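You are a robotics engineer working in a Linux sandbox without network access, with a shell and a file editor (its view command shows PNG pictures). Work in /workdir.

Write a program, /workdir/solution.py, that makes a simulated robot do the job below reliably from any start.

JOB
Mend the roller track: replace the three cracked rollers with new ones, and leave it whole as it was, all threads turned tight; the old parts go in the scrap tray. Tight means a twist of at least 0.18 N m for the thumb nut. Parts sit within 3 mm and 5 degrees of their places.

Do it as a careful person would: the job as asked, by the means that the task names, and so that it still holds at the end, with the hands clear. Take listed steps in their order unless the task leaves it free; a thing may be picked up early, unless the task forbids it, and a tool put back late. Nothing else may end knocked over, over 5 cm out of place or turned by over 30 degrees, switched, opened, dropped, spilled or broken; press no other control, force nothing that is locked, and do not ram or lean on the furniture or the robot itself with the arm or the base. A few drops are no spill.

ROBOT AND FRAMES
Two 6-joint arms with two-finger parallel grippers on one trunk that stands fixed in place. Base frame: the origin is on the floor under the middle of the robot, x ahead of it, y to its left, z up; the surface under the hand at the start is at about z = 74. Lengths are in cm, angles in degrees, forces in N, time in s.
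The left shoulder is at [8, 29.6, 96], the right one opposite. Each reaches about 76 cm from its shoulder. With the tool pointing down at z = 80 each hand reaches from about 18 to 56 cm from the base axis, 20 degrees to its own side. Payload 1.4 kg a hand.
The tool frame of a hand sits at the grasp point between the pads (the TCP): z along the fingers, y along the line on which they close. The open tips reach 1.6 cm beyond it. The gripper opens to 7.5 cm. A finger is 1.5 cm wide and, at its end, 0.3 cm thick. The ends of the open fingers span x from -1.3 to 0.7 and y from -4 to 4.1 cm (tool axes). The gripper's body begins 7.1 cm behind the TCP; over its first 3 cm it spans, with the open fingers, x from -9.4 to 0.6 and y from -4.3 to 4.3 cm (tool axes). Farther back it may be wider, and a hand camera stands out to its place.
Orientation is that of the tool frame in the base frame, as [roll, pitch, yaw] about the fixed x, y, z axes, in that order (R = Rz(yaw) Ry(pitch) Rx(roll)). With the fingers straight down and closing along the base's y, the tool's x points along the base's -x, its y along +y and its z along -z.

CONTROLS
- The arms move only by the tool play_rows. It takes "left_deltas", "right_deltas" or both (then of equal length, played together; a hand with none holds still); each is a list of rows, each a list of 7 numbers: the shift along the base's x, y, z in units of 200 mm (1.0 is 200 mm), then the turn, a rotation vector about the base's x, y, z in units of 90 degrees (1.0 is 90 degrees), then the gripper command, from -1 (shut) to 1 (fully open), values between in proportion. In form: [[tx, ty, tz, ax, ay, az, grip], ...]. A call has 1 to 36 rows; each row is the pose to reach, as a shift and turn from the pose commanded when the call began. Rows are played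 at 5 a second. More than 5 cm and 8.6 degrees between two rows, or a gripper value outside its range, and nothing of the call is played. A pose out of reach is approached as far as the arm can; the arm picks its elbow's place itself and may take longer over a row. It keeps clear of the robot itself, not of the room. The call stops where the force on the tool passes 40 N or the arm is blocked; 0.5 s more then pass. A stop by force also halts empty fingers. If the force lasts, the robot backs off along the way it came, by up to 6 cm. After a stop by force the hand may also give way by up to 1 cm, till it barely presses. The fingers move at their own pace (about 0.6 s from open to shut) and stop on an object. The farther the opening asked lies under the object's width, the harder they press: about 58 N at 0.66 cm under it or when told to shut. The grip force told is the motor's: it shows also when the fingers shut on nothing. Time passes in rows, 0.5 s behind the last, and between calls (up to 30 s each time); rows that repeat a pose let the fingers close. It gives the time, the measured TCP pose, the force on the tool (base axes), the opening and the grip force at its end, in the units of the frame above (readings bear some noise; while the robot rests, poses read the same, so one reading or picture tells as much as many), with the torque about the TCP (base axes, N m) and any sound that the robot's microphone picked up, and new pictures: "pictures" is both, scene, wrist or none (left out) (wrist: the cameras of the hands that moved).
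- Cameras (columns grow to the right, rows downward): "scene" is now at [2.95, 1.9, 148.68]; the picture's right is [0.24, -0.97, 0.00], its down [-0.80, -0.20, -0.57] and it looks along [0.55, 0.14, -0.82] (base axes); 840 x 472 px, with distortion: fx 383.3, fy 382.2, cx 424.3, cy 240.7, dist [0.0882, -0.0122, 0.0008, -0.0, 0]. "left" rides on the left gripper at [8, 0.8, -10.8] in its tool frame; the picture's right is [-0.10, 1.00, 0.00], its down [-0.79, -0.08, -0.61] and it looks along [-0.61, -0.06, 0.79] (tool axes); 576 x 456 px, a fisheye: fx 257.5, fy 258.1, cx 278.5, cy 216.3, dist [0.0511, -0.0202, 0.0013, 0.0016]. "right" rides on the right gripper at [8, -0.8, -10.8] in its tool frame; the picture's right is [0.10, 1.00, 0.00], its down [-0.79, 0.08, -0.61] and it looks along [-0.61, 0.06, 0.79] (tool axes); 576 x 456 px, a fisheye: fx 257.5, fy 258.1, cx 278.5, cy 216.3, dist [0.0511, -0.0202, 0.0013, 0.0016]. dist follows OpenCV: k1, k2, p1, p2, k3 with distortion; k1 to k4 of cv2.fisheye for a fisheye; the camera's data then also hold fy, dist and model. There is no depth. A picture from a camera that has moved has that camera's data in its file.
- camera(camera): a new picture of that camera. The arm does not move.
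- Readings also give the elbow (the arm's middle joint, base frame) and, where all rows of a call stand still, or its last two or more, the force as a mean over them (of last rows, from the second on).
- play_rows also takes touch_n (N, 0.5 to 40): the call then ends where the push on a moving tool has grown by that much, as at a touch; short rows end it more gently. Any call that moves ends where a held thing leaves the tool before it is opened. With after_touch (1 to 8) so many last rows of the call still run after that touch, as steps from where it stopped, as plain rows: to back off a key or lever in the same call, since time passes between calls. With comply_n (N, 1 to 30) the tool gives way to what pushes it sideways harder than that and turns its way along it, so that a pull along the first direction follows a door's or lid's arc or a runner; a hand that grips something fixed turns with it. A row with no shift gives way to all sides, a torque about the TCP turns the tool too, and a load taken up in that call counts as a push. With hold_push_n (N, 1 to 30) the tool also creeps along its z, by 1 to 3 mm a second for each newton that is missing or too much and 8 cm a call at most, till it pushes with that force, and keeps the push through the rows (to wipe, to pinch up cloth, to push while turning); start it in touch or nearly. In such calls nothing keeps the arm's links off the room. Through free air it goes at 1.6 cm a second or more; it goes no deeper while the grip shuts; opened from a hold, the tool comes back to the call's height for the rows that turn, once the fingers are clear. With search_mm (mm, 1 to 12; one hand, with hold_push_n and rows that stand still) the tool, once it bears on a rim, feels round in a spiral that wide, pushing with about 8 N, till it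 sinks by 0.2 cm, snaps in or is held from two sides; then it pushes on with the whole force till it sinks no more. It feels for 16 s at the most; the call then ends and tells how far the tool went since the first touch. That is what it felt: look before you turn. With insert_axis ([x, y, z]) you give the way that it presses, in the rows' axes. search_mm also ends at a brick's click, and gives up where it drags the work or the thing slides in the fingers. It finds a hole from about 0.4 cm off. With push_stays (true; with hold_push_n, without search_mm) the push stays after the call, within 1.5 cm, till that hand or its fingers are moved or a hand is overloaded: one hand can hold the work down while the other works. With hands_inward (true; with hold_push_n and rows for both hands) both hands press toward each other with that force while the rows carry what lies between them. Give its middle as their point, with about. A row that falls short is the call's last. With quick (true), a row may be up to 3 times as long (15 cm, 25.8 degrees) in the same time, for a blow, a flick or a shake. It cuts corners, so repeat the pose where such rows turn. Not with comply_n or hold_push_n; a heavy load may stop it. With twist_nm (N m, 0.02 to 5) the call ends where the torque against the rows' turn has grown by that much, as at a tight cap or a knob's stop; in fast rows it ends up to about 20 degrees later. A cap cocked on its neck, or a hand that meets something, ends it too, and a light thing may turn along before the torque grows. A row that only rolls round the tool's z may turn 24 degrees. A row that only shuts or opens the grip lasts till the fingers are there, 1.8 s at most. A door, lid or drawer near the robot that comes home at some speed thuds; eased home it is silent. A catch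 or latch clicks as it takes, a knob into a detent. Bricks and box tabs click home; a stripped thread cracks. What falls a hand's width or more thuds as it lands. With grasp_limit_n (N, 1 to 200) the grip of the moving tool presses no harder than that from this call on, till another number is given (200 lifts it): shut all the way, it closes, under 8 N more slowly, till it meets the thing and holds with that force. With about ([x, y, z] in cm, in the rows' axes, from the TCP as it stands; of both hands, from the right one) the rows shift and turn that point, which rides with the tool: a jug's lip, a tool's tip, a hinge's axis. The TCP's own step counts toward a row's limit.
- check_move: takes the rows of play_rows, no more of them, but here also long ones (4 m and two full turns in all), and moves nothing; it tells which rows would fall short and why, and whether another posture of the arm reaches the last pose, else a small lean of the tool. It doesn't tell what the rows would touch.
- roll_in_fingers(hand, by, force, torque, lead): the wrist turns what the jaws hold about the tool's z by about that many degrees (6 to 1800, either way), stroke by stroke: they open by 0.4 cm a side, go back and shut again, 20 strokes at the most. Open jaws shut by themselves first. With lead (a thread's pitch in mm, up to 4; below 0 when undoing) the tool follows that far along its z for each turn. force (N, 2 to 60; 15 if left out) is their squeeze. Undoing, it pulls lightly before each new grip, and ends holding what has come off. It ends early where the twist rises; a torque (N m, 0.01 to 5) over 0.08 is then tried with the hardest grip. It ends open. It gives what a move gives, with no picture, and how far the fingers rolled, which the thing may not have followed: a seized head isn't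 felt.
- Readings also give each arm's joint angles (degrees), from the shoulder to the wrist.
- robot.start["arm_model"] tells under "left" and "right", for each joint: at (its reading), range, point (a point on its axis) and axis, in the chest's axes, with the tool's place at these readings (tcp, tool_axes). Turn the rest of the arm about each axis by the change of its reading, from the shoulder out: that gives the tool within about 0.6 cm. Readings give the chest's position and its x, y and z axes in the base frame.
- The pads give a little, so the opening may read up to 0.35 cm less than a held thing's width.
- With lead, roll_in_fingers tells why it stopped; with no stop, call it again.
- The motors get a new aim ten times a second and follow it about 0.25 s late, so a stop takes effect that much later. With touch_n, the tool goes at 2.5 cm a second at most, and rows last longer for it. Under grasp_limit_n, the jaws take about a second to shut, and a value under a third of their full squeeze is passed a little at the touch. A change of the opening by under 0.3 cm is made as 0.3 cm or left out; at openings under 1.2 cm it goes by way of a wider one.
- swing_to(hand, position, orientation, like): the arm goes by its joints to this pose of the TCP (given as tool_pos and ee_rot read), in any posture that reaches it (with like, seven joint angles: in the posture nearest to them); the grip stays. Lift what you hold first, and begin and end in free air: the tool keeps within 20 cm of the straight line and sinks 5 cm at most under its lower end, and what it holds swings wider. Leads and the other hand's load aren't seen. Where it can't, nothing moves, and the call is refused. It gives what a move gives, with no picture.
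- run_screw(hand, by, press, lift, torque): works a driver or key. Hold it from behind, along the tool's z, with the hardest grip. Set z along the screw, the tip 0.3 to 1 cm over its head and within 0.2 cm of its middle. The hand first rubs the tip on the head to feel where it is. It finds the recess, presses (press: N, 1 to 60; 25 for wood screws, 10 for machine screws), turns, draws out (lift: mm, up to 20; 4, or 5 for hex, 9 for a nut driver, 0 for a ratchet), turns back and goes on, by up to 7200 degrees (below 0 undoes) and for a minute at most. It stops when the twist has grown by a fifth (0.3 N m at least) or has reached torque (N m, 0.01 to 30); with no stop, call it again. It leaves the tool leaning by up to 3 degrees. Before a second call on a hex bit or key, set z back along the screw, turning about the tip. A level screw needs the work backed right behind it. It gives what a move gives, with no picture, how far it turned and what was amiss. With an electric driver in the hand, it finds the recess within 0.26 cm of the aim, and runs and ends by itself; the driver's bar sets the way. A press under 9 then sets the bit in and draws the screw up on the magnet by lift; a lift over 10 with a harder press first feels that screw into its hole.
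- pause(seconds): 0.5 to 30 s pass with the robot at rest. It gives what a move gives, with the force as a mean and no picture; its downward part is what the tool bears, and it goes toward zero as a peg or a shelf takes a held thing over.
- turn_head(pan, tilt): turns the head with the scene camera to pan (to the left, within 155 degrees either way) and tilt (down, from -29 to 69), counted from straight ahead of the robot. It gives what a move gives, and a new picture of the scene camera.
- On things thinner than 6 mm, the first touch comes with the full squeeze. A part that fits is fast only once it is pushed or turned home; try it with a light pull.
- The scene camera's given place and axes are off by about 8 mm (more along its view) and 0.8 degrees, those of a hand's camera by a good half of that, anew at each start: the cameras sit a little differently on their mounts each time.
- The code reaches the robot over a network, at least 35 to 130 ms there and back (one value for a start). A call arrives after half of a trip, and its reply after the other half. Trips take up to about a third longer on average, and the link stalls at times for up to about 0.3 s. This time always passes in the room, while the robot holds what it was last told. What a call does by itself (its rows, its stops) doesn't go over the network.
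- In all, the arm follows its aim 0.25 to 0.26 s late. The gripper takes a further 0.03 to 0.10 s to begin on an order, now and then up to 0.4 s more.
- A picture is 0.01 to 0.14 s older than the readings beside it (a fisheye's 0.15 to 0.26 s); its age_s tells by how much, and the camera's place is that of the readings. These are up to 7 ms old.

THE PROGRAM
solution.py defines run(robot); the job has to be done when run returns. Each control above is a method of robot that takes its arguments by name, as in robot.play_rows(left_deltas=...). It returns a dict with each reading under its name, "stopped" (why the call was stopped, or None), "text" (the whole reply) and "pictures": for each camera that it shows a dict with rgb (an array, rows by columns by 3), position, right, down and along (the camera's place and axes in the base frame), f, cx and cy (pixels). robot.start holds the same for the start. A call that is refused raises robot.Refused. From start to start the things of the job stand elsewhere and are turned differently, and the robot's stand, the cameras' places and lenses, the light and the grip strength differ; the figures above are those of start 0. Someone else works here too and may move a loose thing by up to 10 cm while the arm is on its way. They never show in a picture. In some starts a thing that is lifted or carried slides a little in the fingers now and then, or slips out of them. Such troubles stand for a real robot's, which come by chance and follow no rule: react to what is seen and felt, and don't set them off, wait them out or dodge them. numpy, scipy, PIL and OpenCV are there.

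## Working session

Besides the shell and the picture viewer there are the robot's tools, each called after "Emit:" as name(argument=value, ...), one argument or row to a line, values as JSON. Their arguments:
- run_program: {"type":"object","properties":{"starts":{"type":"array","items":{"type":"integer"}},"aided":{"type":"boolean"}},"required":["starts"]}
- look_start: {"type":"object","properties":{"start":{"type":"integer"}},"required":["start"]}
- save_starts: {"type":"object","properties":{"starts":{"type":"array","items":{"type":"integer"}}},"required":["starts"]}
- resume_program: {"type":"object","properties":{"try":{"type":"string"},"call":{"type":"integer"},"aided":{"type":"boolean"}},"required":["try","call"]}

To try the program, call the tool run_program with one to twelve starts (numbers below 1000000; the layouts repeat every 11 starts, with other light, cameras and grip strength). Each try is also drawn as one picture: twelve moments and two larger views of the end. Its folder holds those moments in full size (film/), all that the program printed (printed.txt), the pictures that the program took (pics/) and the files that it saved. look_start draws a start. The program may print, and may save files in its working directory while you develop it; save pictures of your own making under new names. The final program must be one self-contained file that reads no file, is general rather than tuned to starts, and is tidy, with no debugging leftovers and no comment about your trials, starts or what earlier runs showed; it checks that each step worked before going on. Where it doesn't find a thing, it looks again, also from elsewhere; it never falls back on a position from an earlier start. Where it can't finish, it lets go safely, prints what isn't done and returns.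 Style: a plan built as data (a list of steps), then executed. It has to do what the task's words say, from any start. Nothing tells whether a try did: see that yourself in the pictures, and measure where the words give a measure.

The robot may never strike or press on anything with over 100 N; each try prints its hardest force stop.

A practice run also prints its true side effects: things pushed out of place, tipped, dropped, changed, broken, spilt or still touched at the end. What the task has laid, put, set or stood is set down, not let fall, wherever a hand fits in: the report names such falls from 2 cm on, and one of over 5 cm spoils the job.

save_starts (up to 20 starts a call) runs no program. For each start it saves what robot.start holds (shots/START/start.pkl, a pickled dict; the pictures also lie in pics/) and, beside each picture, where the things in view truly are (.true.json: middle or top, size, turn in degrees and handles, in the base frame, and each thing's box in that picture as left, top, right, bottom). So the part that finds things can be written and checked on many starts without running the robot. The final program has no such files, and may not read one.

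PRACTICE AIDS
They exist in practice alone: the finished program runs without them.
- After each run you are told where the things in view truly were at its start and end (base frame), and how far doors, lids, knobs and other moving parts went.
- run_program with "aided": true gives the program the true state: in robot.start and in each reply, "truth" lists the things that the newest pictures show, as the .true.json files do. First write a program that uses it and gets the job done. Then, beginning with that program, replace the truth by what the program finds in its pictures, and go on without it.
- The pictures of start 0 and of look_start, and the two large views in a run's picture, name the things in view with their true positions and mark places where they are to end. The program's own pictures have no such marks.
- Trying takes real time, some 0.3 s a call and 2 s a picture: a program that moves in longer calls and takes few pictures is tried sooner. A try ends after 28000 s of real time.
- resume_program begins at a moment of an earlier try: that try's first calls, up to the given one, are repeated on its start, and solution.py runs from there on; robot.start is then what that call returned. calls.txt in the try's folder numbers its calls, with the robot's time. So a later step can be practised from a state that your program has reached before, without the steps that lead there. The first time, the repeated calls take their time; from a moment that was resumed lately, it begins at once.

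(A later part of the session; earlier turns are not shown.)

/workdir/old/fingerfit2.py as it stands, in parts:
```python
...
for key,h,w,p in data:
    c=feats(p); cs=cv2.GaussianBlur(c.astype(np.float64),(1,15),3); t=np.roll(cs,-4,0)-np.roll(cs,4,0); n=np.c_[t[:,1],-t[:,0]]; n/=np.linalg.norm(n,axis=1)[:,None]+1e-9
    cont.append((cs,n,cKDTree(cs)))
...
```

Emit:
run_program(
  starts=[18,31,32,33,34,35,36,37,38,39,40,41],
)

```text
start 18: the program ran to its end; ended at 994 s after 480 calls; force stops 0; side effects: none; picture: runs/037_start18/film.png
truly, at the start (base frame, cm): track frame middle [54.8, 12.6, 77.6], turned -85.0 degrees; blue roller middle [41.7, 47.7, 76.4], turned -78.0 degrees; blue roller middle [54.1, 20.4, 78.0], turned -85.0 degrees; blue roller middle [42.8, 42.6, 76.4], turned -78.0 degrees; blue roller middle [55.0, 10.0, 78.0], turned -85.0 degrees; blue roller middle [55.5, 4.8, 78.0], turned -85.0 degrees; blue roller middle [43.9, 37.6, 76.4], turned -78.0 degrees; guide bar middle [46.1, 11.8, 79.4], turned -85.0 degrees; guide bar middle [63.5, 13.4, 79.4], turned -85.0 degrees; thumb nut middle [46.1, 11.8, 80.9], turned -85.0 degrees; thumb nut middle [63.5, 13.4, 80.9], turned -85.0 degrees; cracked roller middle [53.6, 25.6, 78.0], turned -85.0 degrees; cracked roller middle [54.6, 15.2, 78.0], turned -85.0 degrees; cracked roller middle [56.0, -0.3, 78.0], turned -85.0 degrees; scrap top [52.8, -13.3, 74.4], turned -90.0 degrees; roller rest middle [42.8, 42.6, 74.6], turned -78.0 degrees
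truly, at the end (base frame, cm): track frame middle [54.8, 12.6, 77.6], turned -85.0 degrees; blue roller middle [56.1, -0.2, 78.0], turned -85.0 degrees; blue roller middle [54.1, 20.5, 78.0], turned -85.0 degrees; blue roller middle [54.7, 15.3, 78.0], turned -85.0 degrees; blue roller middle [55.0, 10.1, 78.0], turned -85.0 degrees; blue roller middle [55.5, 4.9, 78.0], turned -85.0 degrees; blue roller middle [53.8, 25.7, 78.0], turned -85.0 degrees; guide bar middle [46.2, 11.8, 79.4], turned -85.0 degrees; guide bar middle [63.5, 13.4, 79.4], turned -85.0 degrees; thumb nut middle [46.1, 11.8, 80.9], turned 15.0 degrees; thumb nut middle [63.5, 13.4, 80.9], turned -85.0 degrees; cracked roller middle [54.8, -18.1, 76.0], turned -87.0 degrees; cracked roller middle [54.9, -9.8, 76.0], turned -95.0 degrees; cracked roller middle [54.9, -13.8, 76.0], turned -89.0 degrees; scrap top [53.1, -13.5, 74.4], turned -90.0 degrees; glasses case middle [37.8, -42.0, 75.8], turned -3.0 degrees
The track is mended.
pics 155 real 1910s

start 31: the program ran to its end; ended at 996 s after 490 calls; force stops 0; side effects: none; picture: runs/037_start31/film.png
truly, at the start (base frame, cm): track frame middle [53.4, 18.4, 77.6], turned -83.0 degrees; blue roller middle [52.0, 55.5, 76.4], turned -84.0 degrees; blue roller middle [52.4, 26.1, 78.0], turned -83.0 degrees; blue roller middle [52.5, 50.4, 76.4], turned -84.0 degrees; blue roller middle [53.7, 15.8, 78.0], turned -83.0 degrees; blue roller middle [54.4, 10.6, 78.0], turned -83.0 degrees; blue roller middle [53.1, 45.2, 76.4], turned -84.0 degrees; guide bar middle [44.8, 17.3, 79.4], turned -83.0 degrees; guide bar middle [62.0, 19.5, 79.4], turned -83.0 degrees; thumb nut middle [44.8, 17.3, 80.9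], turned -83.0 degrees; thumb nut middle [62.0, 19.5, 80.9], turned -83.0 degrees; cracked roller middle [51.7, 31.3, 78.0], turned -83.0 degrees; cracked roller middle [53.1, 21.0, 78.0], turned -83.0 degrees; cracked roller middle [55.1, 5.5, 78.0], turned -83.0 degrees; scrap top [52.8, -8.3, 74.4], turned -90.0 degrees; scrap tray middle [52.8, -8.3, 76.0], turned -90.0 degrees
truly, at the end (base frame, cm): track frame middle [53.4, 18.4, 77.6], turned -83.0 degrees; blue roller middle [55.0, 5.5, 78.0], turned -83.0 degrees; blue roller middle [52.4, 26.2, 78.0], turned -83.0 degrees; blue roller middle [52.9, 21.0, 78.0], turned -83.0 degrees; blue roller middle [53.7, 15.9, 78.0], turned -83.0 degrees; blue roller middle [54.4, 10.7, 78.0], turned -83.0 degrees; blue roller middle [51.7, 31.3, 78.0], turned -82.0 degrees; guide bar middle [44.8, 17.2, 79.4], turned -83.0 degrees; guide bar middle [62.0, 19.5, 79.4], turned -83.0 degrees; thumb nut middle [44.8, 17.3, 80.9], turned 13.0 degrees; thumb nut middle [62.0, 19.5, 80.9], turned -83.0 degrees; cracked roller middle [52.5, -12.5, 76.0], turned -88.0 degrees; cracked roller middle [52.7, -4.0, 76.0], turned -96.0 degrees; cracked roller middle [52.5, -8.4, 76.0], turned -92.0 degrees; scrap top [52.7, -7.9, 74.4], turned -91.0 degrees; glasses case middle [37.8, -37.0, 75.8], turned -3.0 degrees
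The track is mended.
pics 157 real 1936s

start 32: the program ran to its end; ended at 980 s after 480 calls; force stops 0; side effects: none; picture: runs/037_start32/film.png
truly, at the start (base frame, cm): track frame middle [53.9, 13.4, 77.6], turned -81.0 degrees; blue roller middle [46.5, 48.8, 76.4], turned -95.0 degrees; blue roller middle [52.7, 21.1, 78.0], turned -81.0 degrees; blue roller middle [46.0, 43.6, 76.4], turned -95.0 degrees; blue roller middle [54.3, 10.9, 78.0], turned -81.0 degrees; blue roller middle [55.1, 5.7, 78.0], turned -81.0 degrees; blue roller middle [45.6, 38.5, 76.4], turned -95.0 degrees; guide bar middle [45.3, 12.1, 79.4], turned -81.0 degrees; guide bar middle [62.5, 14.8, 79.4], turned -81.0 degrees; thumb nut middle [45.3, 12.1, 80.9], turned -81.0 degrees; thumb nut middle [62.5, 14.8, 80.9], turned -81.0 degrees; cracked roller middle [51.9, 26.3, 78.0], turned -81.0 degrees; cracked roller middle [53.5, 16.0, 78.0], turned -81.0 degrees; cracked roller middle [55.9, 0.6, 78.0], turned -81.0 degrees; scrap top [52.8, -13.3, 74.4], turned -90.0 degrees; scrap tray middle [52.8, -13.3, 76.0], turned -90.0 degrees
truly, at the end (base frame, cm): track frame middle [53.9, 13.4, 77.6], turned -81.0 degrees; blue roller middle [55.9, 0.6, 78.0], turned -81.0 degrees; blue roller middle [52.7, 21.2, 78.0], turned -81.0 degrees; blue roller middle [53.6, 16.1, 78.0], turned -81.0 degrees; blue roller middle [54.3, 11.0, 78.0], turned -81.0 degrees; blue roller middle [55.1, 5.8, 78.0], turned -81.0 degrees; blue roller middle [51.9, 26.4, 78.0], turned -81.0 degrees; guide bar middle [45.3, 12.0, 79.4], turned -81.0 degrees; guide bar middle [62.5, 14.8, 79.4], turned -81.0 degrees; thumb nut middle [45.3, 12.1, 80.9],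 turned 12.0 degrees; thumb nut middle [62.5, 14.8, 80.9], turned -81.0 degrees; cracked roller middle [52.6, -17.5, 76.0], turned -89.0 degrees; cracked roller middle [53.0, -8.9, 76.0], turned -96.0 degrees; cracked roller middle [52.8, -13.4, 76.0], turned -91.0 degrees; scrap top [52.9, -12.8, 74.4], turned -91.0 degrees; glasses case middle [37.8, -42.0, 75.8], turned -3.0 degrees
The track is mended.
pics 156 real 1813s

start 33: the program ran to its end; ended at 1117 s after 564 calls; force stops 0; side effects: none; picture: runs/037_start33/film.png
truly, at the start (base frame, cm): track frame middle [54.3, 12.7, 77.6], turned -84.0 degrees; blue roller middle [41.6, 46.4, 76.4], turned -66.0 degrees; blue roller middle [53.5, 20.5, 78.0], turned -84.0 degrees; blue roller middle [43.8, 41.7, 76.4], turned -66.0 degrees; blue roller middle [54.5, 10.1, 78.0], turned -84.0 degrees; blue roller middle [55.0, 4.9, 78.0], turned -84.0 degrees; blue roller middle [45.9, 36.9, 76.4], turned -66.0 degrees; guide bar middle [45.6, 11.9, 79.4], turned -84.0 degrees; guide bar middle [62.9, 13.5, 79.4], turned -84.0 degrees; thumb nut middle [45.6, 11.9, 80.9], turned -84.0 degrees; thumb nut middle [62.9, 13.5, 80.9], turned -84.0 degrees; cracked roller middle [53.0, 25.6, 78.0], turned -84.0 degrees; cracked roller middle [54.0, 15.3, 78.0], turned -84.0 degrees; cracked roller middle [55.5, -0.2, 78.0], turned -84.0 degrees; scrap top [52.8, -13.3, 74.4], turned -90.0 degrees; sponge middle [14.0, 61.8, 86.6]
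truly, at the end (base frame, cm): track frame middle [54.3, 12.7, 77.6], turned -84.0 degrees; blue roller middle [54.2, 15.4, 78.0], turned -84.0 degrees; blue roller middle [53.5, 20.5, 78.0], turned -84.0 degrees; blue roller middle [55.6, -0.2, 78.0], turned -84.0 degrees; blue roller middle [54.5, 10.2, 78.0], turned -84.0 degrees; blue roller middle [55.0, 5.0, 78.0], turned -84.0 degrees; blue roller middle [53.1, 25.7, 78.0], turned -84.0 degrees; guide bar middle [45.7, 11.8, 79.4], turned -84.0 degrees; guide bar middle [62.9, 13.5, 79.4], turned -84.0 degrees; thumb nut middle [45.6, 11.9, 80.9], turned 8.0 degrees; thumb nut middle [62.9, 13.5, 80.9], turned -84.0 degrees; cracked roller middle [54.3, -17.7, 76.0], turned -86.0 degrees; cracked roller middle [52.9, -9.3, 76.0], turned -95.0 degrees; cracked roller middle [52.8, -13.1, 76.0], turned -90.0 degrees; scrap top [52.8, -13.3, 74.4], turned -91.0 degrees; glasses case middle [37.8, -42.0, 75.8], turned -3.0 degrees
The track is mended.
pics 172 real 2124s

start 34: the program ran to its end; ended at 1032 s after 507 calls; force stops 0; side effects: none; picture: runs/037_start34/film.png
truly, at the start (base frame, cm): track frame middle [55.5, 19.2, 77.6], turned -86.0 degrees; blue roller middle [49.3, 51.7, 76.4], turned -95.0 degrees; blue roller middle [54.9, 27.0, 78.0], turned -86.0 degrees; blue roller middle [48.9, 46.5, 76.4], turned -95.0 degrees; blue roller middle [55.6, 16.6, 78.0], turned -86.0 degrees; blue roller middle [56.0, 11.4, 78.0], turned -86.0 degrees; blue roller middle [48.5, 41.3, 76.4], turned -95.0 degrees; guide bar middle [46.8, 18.6, 79.4], turned -86.0 degrees; guide bar middle [64.1, 19.8, 79.4], turned -86.0 degrees; thumb nut middle [46.8, 18.6, 80.9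], turned -86.0 degrees; thumb nut middle [64.1, 19.8, 80.9], turned -86.0 degrees; cracked roller middle [54.5, 32.2, 78.0], turned -86.0 degrees; cracked roller middle [55.3, 21.8, 78.0], turned -86.0 degrees; cracked roller middle [56.4, 6.2, 78.0], turned -86.0 degrees; scrap top [57.8, -8.3, 74.4], turned -90.0 degrees; roller rest middle [48.9, 46.4, 74.6], turned -95.0 degrees
truly, at the end (base frame, cm): track frame middle [55.5, 19.2, 77.6], turned -86.0 degrees; blue roller middle [56.4, 6.3, 78.0], turned -86.0 degrees; blue roller middle [54.9, 27.1, 78.0], turned -86.0 degrees; blue roller middle [55.1, 21.9, 78.0], turned -86.0 degrees; blue roller middle [55.6, 16.7, 78.0], turned -86.0 degrees; blue roller middle [56.0, 11.5, 78.0], turned -86.0 degrees; blue roller middle [54.5, 32.2, 78.0], turned -86.0 degrees; guide bar middle [46.8, 18.5, 79.4], turned -86.0 degrees; guide bar middle [64.1, 19.8, 79.4], turned -86.0 degrees; thumb nut middle [46.8, 18.6, 80.9], turned 11.0 degrees; thumb nut middle [64.1, 19.8, 80.9], turned -86.0 degrees; cracked roller middle [57.4, -12.8, 76.0], turned -88.0 degrees; cracked roller middle [57.7, -4.0, 76.0], turned -96.0 degrees; cracked roller middle [57.4, -9.0, 76.0], turned -92.0 degrees; scrap top [57.7, -8.1, 74.4], turned -91.0 degrees; glasses case middle [42.8, -37.0, 75.8], turned -3.0 degrees
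The track is mended.
pics 152 real 1913s

start 35: the program ran to its end; ended at 1056 s after 512 calls; force stops 0; side effects: none; picture: runs/037_start35/film.png
truly, at the start (base frame, cm): track frame middle [53.8, 13.7, 77.6], turned -80.0 degrees; blue roller middle [56.9, 49.9, 76.4], turned -120.0 degrees; blue roller middle [52.4, 21.4, 78.0], turned -80.0 degrees; blue roller middle [54.3, 45.4, 76.4], turned -120.0 degrees; blue roller middle [54.2, 11.1, 78.0], turned -80.0 degrees; blue roller middle [55.2, 6.0, 78.0], turned -80.0 degrees; blue roller middle [51.7, 40.9, 76.4], turned -120.0 degrees; guide bar middle [45.2, 12.1, 79.4], turned -80.0 degrees; guide bar middle [62.3, 15.3, 79.4], turned -80.0 degrees; thumb nut middle [45.2, 12.1, 80.9], turned -80.0 degrees; thumb nut middle [62.3, 15.3, 80.9], turned -80.0 degrees; cracked roller middle [51.4, 26.5, 78.0], turned -80.0 degrees; cracked roller middle [53.3, 16.3, 78.0], turned -80.0 degrees; cracked roller middle [56.1, 0.9, 78.0], turned -80.0 degrees; scrap top [52.8, -13.3, 74.4], turned -90.0 degrees; scrap tray middle [52.8, -13.3, 76.0], turned -90.0 degrees
truly, at the end (base frame, cm): track frame middle [53.8, 13.7, 77.6], turned -80.0 degrees; blue roller middle [56.1, 0.9, 78.0], turned -80.0 degrees; blue roller middle [52.3, 21.5, 78.0], turned -80.0 degrees; blue roller middle [53.1, 16.3, 78.0], turned -80.0 degrees; blue roller middle [54.2, 11.2, 78.0], turned -80.0 degrees; blue roller middle [55.1, 6.1, 78.0], turned -80.0 degrees; blue roller middle [51.4, 26.5, 78.0], turned -79.0 degrees; guide bar middle [45.3, 12.2, 79.4], turned -80.0 degrees; guide bar middle [62.3, 15.3, 79.4], turned -80.0 degrees; thumb nut middle [45.2, 12.2, 80.9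], turned 22.0 degrees; thumb nut middle [62.3, 15.3, 80.9], turned -80.0 degrees; cracked roller middle [52.2, -17.2, 76.0], turned -86.0 degrees; cracked roller middle [52.5, -8.9, 76.0], turned -98.0 degrees; cracked roller middle [52.2, -13.2, 76.0], turned -91.0 degrees; scrap top [52.8, -12.9, 74.4], turned -91.0 degrees; glasses case middle [37.8, -42.0, 75.8], turned -3.0 degrees
The track is mended.
pics 166 real 1925s

start 36: the program ran to its end; ended at 995 s after 472 calls; force stops 0; side effects: none; picture: runs/037_start36/film.png
truly, at the start (base frame, cm): track frame middle [53.1, 19.4, 77.6], turned -84.0 degrees; blue roller middle [53.9, 53.0, 76.4], turned -95.0 degrees; blue roller middle [52.4, 27.1, 78.0], turned -84.0 degrees; blue roller middle [53.4, 47.8, 76.4], turned -95.0 degrees; blue roller middle [53.4, 16.8, 78.0], turned -84.0 degrees; blue roller middle [53.9, 11.6, 78.0], turned -84.0 degrees; blue roller middle [52.9, 42.6, 76.4], turned -95.0 degrees; guide bar middle [44.5, 18.5, 79.4], turned -84.0 degrees; guide bar middle [61.8, 20.2, 79.4], turned -84.0 degrees; thumb nut middle [44.5, 18.5, 80.9], turned -84.0 degrees; thumb nut middle [61.8, 20.2, 80.9], turned -84.0 degrees; cracked roller middle [51.9, 32.3, 78.0], turned -84.0 degrees; cracked roller middle [52.9, 22.0, 78.0], turned -84.0 degrees; cracked roller middle [54.4, 6.4, 78.0], turned -84.0 degrees; scrap top [52.8, -8.3, 74.4], turned -90.0 degrees; scrap tray middle [52.8, -8.3, 76.0], turned -90.0 degrees
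truly, at the end (base frame, cm): track frame middle [53.1, 19.4, 77.6], turned -84.0 degrees; blue roller middle [54.4, 6.5, 78.0], turned -84.0 degrees; blue roller middle [52.4, 27.2, 78.0], turned -84.0 degrees; blue roller middle [53.0, 22.0, 78.0], turned -84.0 degrees; blue roller middle [53.4, 16.9, 78.0], turned -84.0 degrees; blue roller middle [53.9, 11.7, 78.0], turned -84.0 degrees; blue roller middle [52.1, 32.3, 78.0], turned -84.0 degrees; guide bar middle [44.5, 18.4, 79.4], turned -85.0 degrees; guide bar middle [61.8, 20.2, 79.4], turned -84.0 degrees; thumb nut middle [44.5, 18.5, 80.9], turned 12.0 degrees; thumb nut middle [61.8, 20.2, 80.9], turned -84.0 degrees; cracked roller middle [52.5, -12.5, 76.0], turned -87.0 degrees; cracked roller middle [52.5, -4.2, 76.0], turned -96.0 degrees; cracked roller middle [52.5, -7.9, 76.0], turned -91.0 degrees; scrap top [52.7, -8.1, 74.4], turned -91.0 degrees; glasses case middle [37.8, -37.0, 75.8], turned -3.0 degrees
The track is mended.
pics 151 real 1941s

start 37: the program ran to its end; ended at 1014 s after 493 calls; force stops 0; side effects: none; picture: runs/037_start37/film.png
truly, at the start (base frame, cm): track frame middle [53.7, 13.9, 77.6], turned -84.0 degrees; blue roller middle [41.2, 48.3, 76.4], turned -59.0 degrees; blue roller middle [53.0, 21.7, 78.0], turned -84.0 degrees; blue roller middle [43.8, 43.8, 76.4], turned -59.0 degrees; blue roller middle [54.0, 11.4, 78.0], turned -84.0 degrees; blue roller middle [54.5, 6.2, 78.0], turned -84.0 degrees; blue roller middle [46.5, 39.4, 76.4], turned -59.0 degrees; guide bar middle [45.1, 13.1, 79.4], turned -84.0 degrees; guide bar middle [62.4, 14.8, 79.4], turned -84.0 degrees; thumb nut middle [45.1, 13.1, 80.9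], turned -84.0 degrees; thumb nut middle [62.4, 14.8, 80.9], turned -84.0 degrees; cracked roller middle [52.5, 26.9, 78.0], turned -84.0 degrees; cracked roller middle [53.5, 16.5, 78.0], turned -84.0 degrees; cracked roller middle [55.0, 1.0, 78.0], turned -84.0 degrees; scrap top [52.8, -13.3, 74.4], turned -90.0 degrees; scrap tray middle [52.8, -13.3, 76.0], turned -90.0 degrees
truly, at the end (base frame, cm): track frame middle [53.7, 13.9, 77.6], turned -84.0 degrees; blue roller middle [55.0, 1.0, 78.0], turned -85.0 degrees; blue roller middle [53.0, 21.6, 78.0], turned -84.0 degrees; blue roller middle [53.6, 16.6, 78.0], turned -84.0 degrees; blue roller middle [54.0, 11.3, 78.0], turned -84.0 degrees; blue roller middle [54.5, 6.1, 78.0], turned -84.0 degrees; blue roller middle [52.5, 27.0, 78.0], turned -84.0 degrees; guide bar middle [45.1, 13.0, 79.4], turned -84.0 degrees; guide bar middle [62.4, 14.8, 79.4], turned -84.0 degrees; thumb nut middle [45.0, 13.1, 80.9], turned 23.0 degrees; thumb nut middle [62.4, 14.8, 80.9], turned -84.0 degrees; cracked roller middle [52.8, -18.4, 76.0], turned -90.0 degrees; cracked roller middle [52.9, -9.7, 76.0], turned -97.0 degrees; cracked roller middle [52.7, -14.4, 76.0], turned -92.0 degrees; scrap top [52.8, -13.2, 74.4], turned -90.0 degrees; glasses case middle [37.8, -42.0, 75.8], turned -3.0 degrees
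The track is mended.
pics 159 real 1864s

start 38: the program ran to its end; ended at 983 s after 470 calls; force stops 0; side effects: none; picture: runs/037_start38/film.png
truly, at the start (base frame, cm): track frame middle [54.6, 13.3, 77.6], turned -86.0 degrees; blue roller middle [53.8, 48.0, 76.4], turned -100.0 degrees; blue roller middle [54.0, 21.1, 78.0], turned -86.0 degrees; blue roller middle [52.9, 42.9, 76.4], turned -100.0 degrees; blue roller middle [54.8, 10.7, 78.0], turned -86.0 degrees; blue roller middle [55.2, 5.5, 78.0], turned -86.0 degrees; blue roller middle [52.1, 37.8, 76.4], turned -100.0 degrees; guide bar middle [45.9, 12.7, 79.4], turned -86.0 degrees; guide bar middle [63.3, 13.9, 79.4], turned -86.0 degrees; thumb nut middle [45.9, 12.7, 80.9], turned -86.0 degrees; thumb nut middle [63.3, 13.9, 80.9], turned -86.0 degrees; cracked roller middle [53.6, 26.3, 78.0], turned -86.0 degrees; cracked roller middle [54.4, 15.9, 78.0], turned -86.0 degrees; cracked roller middle [55.5, 0.4, 78.0], turned -86.0 degrees; scrap top [52.8, -13.3, 74.4], turned -90.0 degrees; roller rest middle [52.9, 42.8, 74.6], turned -100.0 degrees
truly, at the end (base frame, cm): track frame middle [54.6, 13.3, 77.6], turned -86.0 degrees; blue roller middle [55.4, 0.4, 78.0], turned -86.0 degrees; blue roller middle [54.0, 21.2, 78.0], turned -86.0 degrees; blue roller middle [54.4, 16.0, 78.0], turned -86.0 degrees; blue roller middle [54.7, 10.8, 78.0], turned -86.0 degrees; blue roller middle [55.1, 5.6, 78.0], turned -86.0 degrees; blue roller middle [53.7, 26.3, 78.0], turned -86.0 degrees; guide bar middle [45.9, 12.6, 79.4], turned -86.0 degrees; guide bar middle [63.2, 14.0, 79.4], turned -86.0 degrees; thumb nut middle [45.9, 12.7, 80.9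], turned 9.0 degrees; thumb nut middle [63.2, 14.0, 80.9], turned -86.0 degrees; cracked roller middle [52.5, -17.4, 76.0], turned -87.0 degrees; cracked roller middle [52.8, -8.9, 76.0], turned -96.0 degrees; cracked roller middle [52.8, -12.6, 76.0], turned -91.0 degrees; scrap top [53.0, -13.0, 74.4], turned -91.0 degrees; glasses case middle [37.8, -42.0, 75.8], turned -3.0 degrees
The track is mended.
pics 150 real 1784s

start 39: the program ran to its end; ended at 974 s after 464 calls; force stops 0; side effects: none; picture: runs/037_start39/film.png
truly, at the start (base frame, cm): track frame middle [54.3, 14.0, 77.6], turned -86.0 degrees; blue roller middle [40.2, 46.5, 76.4], turned -83.0 degrees; blue roller middle [53.7, 21.8, 78.0], turned -86.0 degrees; blue roller middle [40.8, 41.3, 76.4], turned -83.0 degrees; blue roller middle [54.5, 11.4, 78.0], turned -86.0 degrees; blue roller middle [54.8, 6.2, 78.0], turned -86.0 degrees; blue roller middle [41.5, 36.1, 76.4], turned -83.0 degrees; guide bar middle [45.6, 13.4, 79.4], turned -86.0 degrees; guide bar middle [63.0, 14.6, 79.4], turned -86.0 degrees; thumb nut middle [45.6, 13.4, 80.9], turned -86.0 degrees; thumb nut middle [63.0, 14.6, 80.9], turned -86.0 degrees; cracked roller middle [53.4, 27.0, 78.0], turned -86.0 degrees; cracked roller middle [54.1, 16.6, 78.0], turned -86.0 degrees; cracked roller middle [55.2, 1.1, 78.0], turned -86.0 degrees; scrap top [52.8, -13.3, 74.4], turned -90.0 degrees; roller rest middle [40.8, 41.2, 74.6], turned -83.0 degrees
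truly, at the end (base frame, cm): track frame middle [54.3, 14.0, 77.6], turned -86.0 degrees; blue roller middle [54.1, 16.7, 78.0], turned -86.0 degrees; blue roller middle [53.7, 21.9, 78.0], turned -86.0 degrees; blue roller middle [55.1, 1.1, 78.0], turned -86.0 degrees; blue roller middle [54.4, 11.5, 78.0], turned -86.0 degrees; blue roller middle [54.8, 6.3, 78.0], turned -86.0 degrees; blue roller middle [53.4, 27.1, 78.0], turned -86.0 degrees; guide bar middle [45.6, 13.3, 79.4], turned -86.0 degrees; guide bar middle [62.9, 14.6, 79.4], turned -86.0 degrees; thumb nut middle [45.6, 13.4, 80.9], turned 8.0 degrees; thumb nut middle [62.9, 14.6, 80.9], turned -86.0 degrees; cracked roller middle [52.6, -15.9, 76.0], turned -86.0 degrees; cracked roller middle [52.9, -7.7, 76.0], turned -96.0 degrees; cracked roller middle [52.6, -11.4, 76.0], turned -92.0 degrees; scrap top [52.9, -12.4, 74.4], turned -92.0 degrees; glasses case middle [37.8, -42.0, 75.8], turned -3.0 degrees
The track is mended.
pics 148 real 1796s

start 40: the program ran to its end; ended at 1036 s after 522 calls; force stops 0; side effects: none; picture: runs/037_start40/film.png
truly, at the start (base frame, cm): track frame middle [54.8, 12.6, 77.6], turned -85.0 degrees; blue roller middle [41.7, 47.7, 76.4], turned -78.0 degrees; blue roller middle [54.1, 20.4, 78.0], turned -85.0 degrees; blue roller middle [42.8, 42.6, 76.4], turned -78.0 degrees; blue roller middle [55.0, 10.0, 78.0], turned -85.0 degrees; blue roller middle [55.5, 4.8, 78.0], turned -85.0 degrees; blue roller middle [43.9, 37.6, 76.4], turned -78.0 degrees; guide bar middle [46.1, 11.8, 79.4], turned -85.0 degrees; guide bar middle [63.5, 13.4, 79.4], turned -85.0 degrees; thumb nut middle [46.1, 11.8, 80.9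], turned -85.0 degrees; thumb nut middle [63.5, 13.4, 80.9], turned -85.0 degrees; cracked roller middle [53.6, 25.6, 78.0], turned -85.0 degrees; cracked roller middle [54.6, 15.2, 78.0], turned -85.0 degrees; cracked roller middle [56.0, -0.3, 78.0], turned -85.0 degrees; scrap top [52.8, -13.3, 74.4], turned -90.0 degrees; roller rest middle [42.8, 42.6, 74.6], turned -78.0 degrees
truly, at the end (base frame, cm): track frame middle [54.8, 12.6, 77.6], turned -85.0 degrees; blue roller middle [54.7, 15.3, 78.0], turned -85.0 degrees; blue roller middle [54.1, 20.5, 78.0], turned -85.0 degrees; blue roller middle [55.9, -0.3, 78.0], turned -85.0 degrees; blue roller middle [55.0, 10.1, 78.0], turned -85.0 degrees; blue roller middle [55.5, 4.9, 78.0], turned -85.0 degrees; blue roller middle [53.7, 25.6, 78.0], turned -85.0 degrees; guide bar middle [46.2, 11.8, 79.4], turned -85.0 degrees; guide bar middle [63.5, 13.4, 79.4], turned -85.0 degrees; thumb nut middle [46.1, 11.8, 80.9], turned 10.0 degrees; thumb nut middle [63.5, 13.4, 80.9], turned -85.0 degrees; cracked roller middle [54.8, -17.7, 76.0], turned -86.0 degrees; cracked roller middle [53.1, -9.1, 76.0], turned -95.0 degrees; cracked roller middle [53.2, -13.0, 76.0], turned -89.0 degrees; scrap top [52.7, -13.3, 74.4], turned -90.0 degrees; glasses case middle [37.8, -42.0, 75.8], turned -3.0 degrees
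The track is mended.
pics 166 real 1994s

start 41: the program ran to its end; ended at 1017 s after 479 calls; force stops 0; side effects: none; picture: runs/037_start41/film.png
truly, at the start (base frame, cm): track frame middle [54.6, 13.6, 77.6], turned -89.0 degrees; blue roller middle [46.8, 49.1, 76.4], turned -62.0 degrees; blue roller middle [54.4, 21.4, 78.0], turned -89.0 degrees; blue roller middle [49.3, 44.5, 76.4], turned -62.0 degrees; blue roller middle [54.6, 11.0, 78.0], turned -89.0 degrees; blue roller middle [54.7, 5.8, 78.0], turned -89.0 degrees; blue roller middle [51.7, 39.9, 76.4], turned -62.0 degrees; guide bar middle [45.9, 13.4, 79.4], turned -89.0 degrees; guide bar middle [63.3, 13.8, 79.4], turned -89.0 degrees; thumb nut middle [45.9, 13.4, 80.9], turned -89.0 degrees; thumb nut middle [63.3, 13.8, 80.9], turned -89.0 degrees; cracked roller middle [54.3, 26.6, 78.0], turned -89.0 degrees; cracked roller middle [54.5, 16.2, 78.0], turned -89.0 degrees; cracked roller middle [54.8, 0.6, 78.0], turned -89.0 degrees; scrap top [52.8, -13.3, 74.4], turned -90.0 degrees; scrap tray middle [52.8, -13.3, 76.0], turned -90.0 degrees
truly, at the end (base frame, cm): track frame middle [54.5, 13.6, 77.6], turned -89.0 degrees; blue roller middle [54.9, 0.7, 78.0], turned -89.0 degrees; blue roller middle [54.4, 21.5, 78.0], turned -89.0 degrees; blue roller middle [54.5, 16.3, 78.0], turned -89.0 degrees; blue roller middle [54.6, 11.1, 78.0], turned -89.0 degrees; blue roller middle [54.7, 5.9, 78.0], turned -89.0 degrees; blue roller middle [54.4, 26.7, 78.0], turned -89.0 degrees; guide bar middle [45.8, 13.3, 79.4], turned -89.0 degrees; guide bar middle [63.2, 13.8, 79.4], turned -89.0 degrees; thumb nut middle [45.8, 13.4, 80.9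], turned 14.0 degrees; thumb nut middle [63.2, 13.8, 80.9], turned -89.0 degrees; cracked roller middle [53.0, -18.4, 76.0], turned -90.0 degrees; cracked roller middle [53.0, -9.3, 76.0], turned -98.0 degrees; cracked roller middle [53.0, -13.7, 76.0], turned -90.0 degrees; scrap top [53.0, -13.4, 74.4], turned -90.0 degrees; glasses case middle [37.8, -42.0, 75.8], turned -3.0 degrees
The track is mended.
pics 148 real 1902s
```

```bash
cd /workdir; for d in runs/037_*; do echo "$d: $(grep -c '!!' $d/log.txt) msgs; $(grep 'TROUBLE\|unseen\|FAILED' $d/log.txt | cut -c1-70 | tr '\n' ';' | cut -c1-300) twist: $(grep twists $d/log.txt | tail -1 | sed 's/  */ /g' | awk '{print $(NF-1),$NF}') nrub $(grep -c 'nut rubbed' $d/log.txt) $(grep -c 'bar rubbed' $d/log.txt) push $(grep -c pushed $d/log.txt)"; done; cat runs/037_*/log.txt | grep '!!' | sed 's/^\[[^]]*\] *//;s/[0-9.]\+/N/g' | cut -c1-130 | sort | uniq -c | sort -rn | head
```

```text
runs/037_start18: 1 msgs;  twist: 0.36 0.41] nrub 1 1 push 3
runs/037_start31: 1 msgs;  twist: 0.38 0.44] nrub 1 1 push 3
runs/037_start32: 1 msgs;  twist: 0.42 0.43] nrub 1 1 push 3
runs/037_start33: 4 msgs; [374 728s] held unseen guide bar 0.86 0.0 82; twist: 0.34 0.49] nrub 1 1 push 3
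runs/037_start34: 3 msgs; [346 681s] held unseen guide bar 0.94 0.0 78; twist: 0.5 ] nrub 1 1 push 3
runs/037_start35: 1 msgs;  twist: 0.41 0.43] nrub 1 1 push 3
runs/037_start36: 1 msgs;  twist: 0.45 0.34] nrub 1 1 push 3
runs/037_start37: 1 msgs;  twist: 0.33 0.54] nrub 1 1 push 3
runs/037_start38: 1 msgs;  twist: 0.34 0.44] nrub 1 1 push 3
runs/037_start39: 1 msgs;  twist: 0.38 0.47] nrub 1 1 push 3
runs/037_start40: 2 msgs;  twist: 0.35 0.43] nrub 1 1 push 3
runs/037_start41: 2 msgs;  twist: 0.42 0.41] nrub 1 1 push 3
     19 !! ['stopped in row N (left hand): the torque grew by the amount asked; the commanded pose is now the measured one']
```

View /workdir/runs/037_start33/film.png

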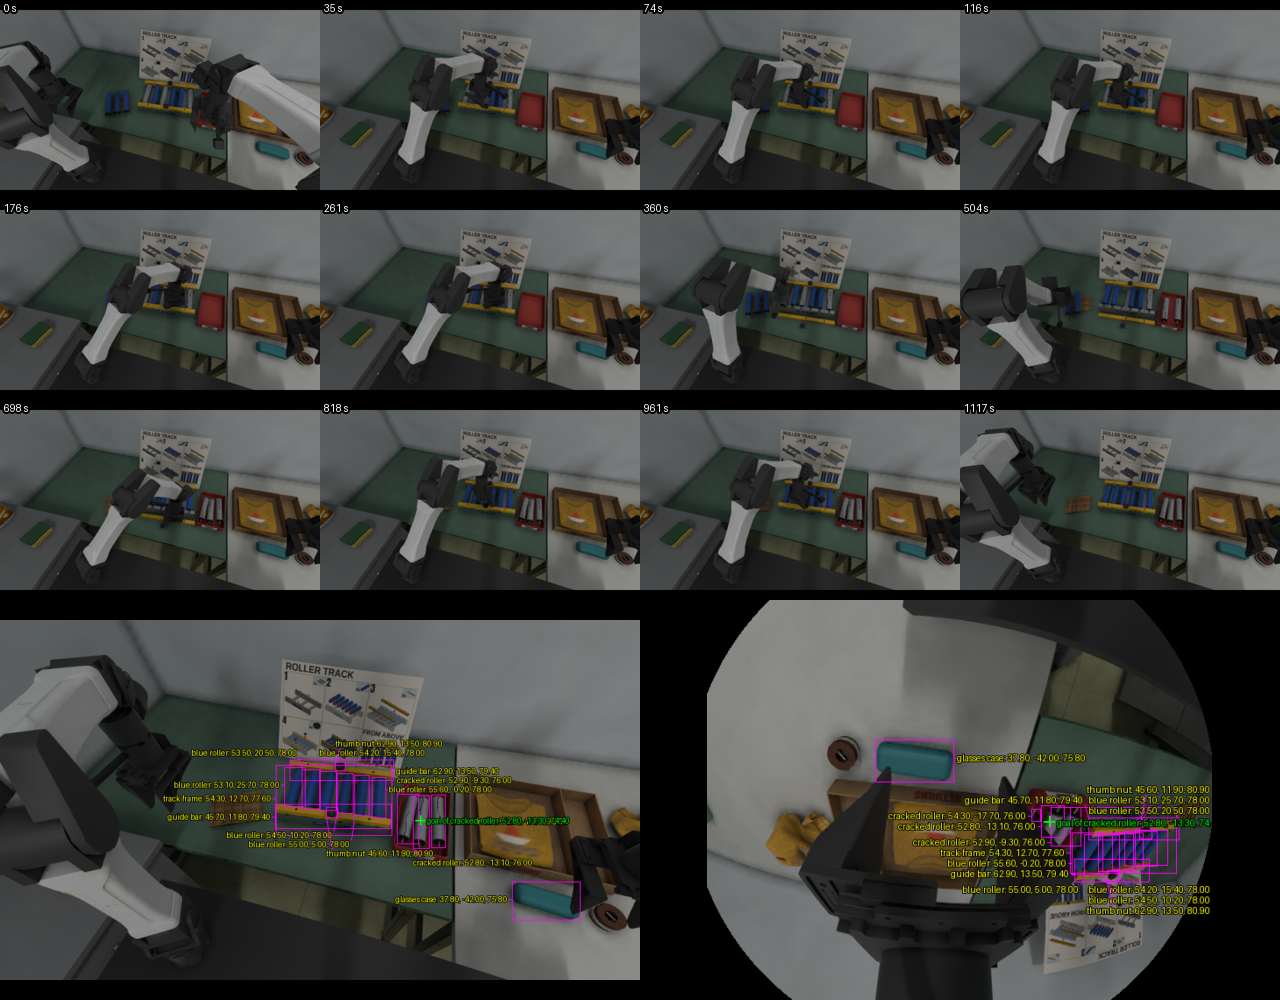

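```bash
cd /workdir; ./lg 037_start33 120 | grep -B3 -A3 'held unseen'; ./lg 037_start34 120 | grep -B2 -A2 'held unseen'; cat runs/02[012]_*/log.txt | grep -c 'held unseen guide'; cat runs/037_*/log.txt | grep 'slid ' | sed 's/.*slid //' | awk -F'[][]' '{n=split($2,a," "); m=0; for(i=1;i<=3;i++){v=a[i]<0?-a[i]:a[i]; if(v>m)m=v}; if(m>0.3) print}'; cat runs/037_*/log.txt | grep 'spot' | sed 's/np.float64//g;s/array//g;s/  */ /g' | grep -v '(0\.[0-9])' | cut -c1-140 | head -20
```

```text
[361 701s] slid guide bar [-0. 0.06 -0. 0.16 -0.18 -0.05]
[366 715s] bar rubbed [-0.11 0.13 2.5 ] [-0.1 0.9 -1.4]
[368 718s] bar pressed [-0.02 0.13 1.99 0.09 0.3 -0.05] [ 0.7 0.6 -1.7]
[374 728s] held unseen guide bar 0.86 0.0 82
[376 731s] bar down 0.8 [ 0.16 0.06 0.05 -0.2 -0.4 -0.02] [-1.3 1.9 0.6]
[380 736s] sits guide bar 0.0 0.92 118 0.2
[380 736s] STEP start the thumb nut
[336 666s] bar rubbed [-0.03 0.03 2.37] [ 1.8 -0.7 -0.2]
[338 668s] bar pressed [-0.03 0.03 1.89 -0.19 0.17 -0.21] [ 1.9 -0.8 -0.5]
[346 681s] held unseen guide bar 0.94 0.0 78
[346 681s] bar down 0.8 [ 0.13 0.08 0.1 -0.03 -0.61 0.17] [0.4 0.2 2. ]
[350 686s] sits guide bar 0.0 1.0 106 0.16
0
[164 372s] spot sound roller [(0.87, 0.81, 202, ([44.44, 38.44, 77.09, 0.31, -2.92, 12.19]), (1.3))] 1
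[225 469s] spot sound roller [(0.88, 0.81, 189, ([43.03, 43.92, 77.16, 0.25, -2.38, 12.28]), (1.9))] 12
[296 592s] spot sound roller [(0.96, 0.92, 193, ([41.82, 49.34, 77.09, 0.24, -2.3 , 12.14]), (2.4))] 6
[162 368s] spot scrap tray [(0.61, 0.44, 164, ([ 54.55, -15.01, 77.4 , -1.23, -0.01, 0.04]), (1.5))] 7
[170 389s] spot sound roller [(0.88, 0.85, 214, ([46.61, 37.33, 77.03, 0.69, -3.25, 24.01]), (1.2))] 1
[229 476s] spot scrap tray [(0.93, 0.86, 218, ([ 53.05, -15.11, 77.46, -2.36, -1.27, 0.1 ]), (1.5))] 1
[237 496s] spot sound roller [(0.92, 0.87, 222, ([42.3 , 47.26, 77.04, 0.76, -3.56, 23.38]), (7.0))] 10
[306 612s] spot sound roller [(0.88, 0.84, 212, ([44.23, 42.69, 77.14, 0.53, -3.38, 23.74]), (3.0))] 5
[165 373s] spot scrap tray [(0.98, 0.95, 231, ([ 53.22, -12.8 , 75.72, -0.86, 1.71, -0.05]), (1.1))] 1
[173 393s] spot sound roller [(0.84, 0.78, 204, ([ 52.17, 40.22, 76.78, -0.77, -2.88, -29.93]), (1.3))] 1
[243 509s] spot sound roller [(0.87, 0.81, 210, ([ 54.85, 44.83, 76.87, -0.82, -3.05, -29.76]), (1.6))] 1
[307 612s] spot sound roller [(0.87, 0.8, 210, ([ 57.53, 49.48, 76.93, -0.87, -3.24, -29.81]), (1.9))] 8
[396 760s] spot thumb nut [(0.93, 0.93, 71, ([29.92, 14.56, 74.75, -0. , 0. , -0. ]), (6.6))] 1
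[154 357s] spot scrap tray [(0.86, 0.83, 209, ([53.16, -8.77, 76.32, -1.49, 0.07, 0.65]), (1.0))] 1
[163 365s] spot scrap tray [(0.68, 0.36, 182, ([ 53.11, -14.34, 76.72, -1.14, 0.58, -0.68]), (1.5))] 7
[302 597s] spot sound roller [(0.91, 0.85, 221, ([41.34, 48.8 , 76.81, 0.37, -1.37, 30.31]), (1.1))] 1
[223 470s] spot sound roller [(0.96, 0.95, 207, ([40.15, 46.58, 76.15, 0.1 , 0.47, 6.85]), (4.9))] 10
[292 583s] spot sound roller [(0.87, 0.82, 207, ([40.81, 41.36, 76.03, -0.03, 0.64, 7.25]), (5.6))] 4
[173 385s] spot sound roller [(0.8, 0.73, 196, ([44.47, 38.46, 77. , 0.31, -2.91, 12.21]), (1.3))] 1
[231 469s] spot scrap tray [(0.73, 0.42, 195, ([ 53.24, -14.82, 77.38, -0.82, -1.32, -0.25]), (1.7))] 8
```

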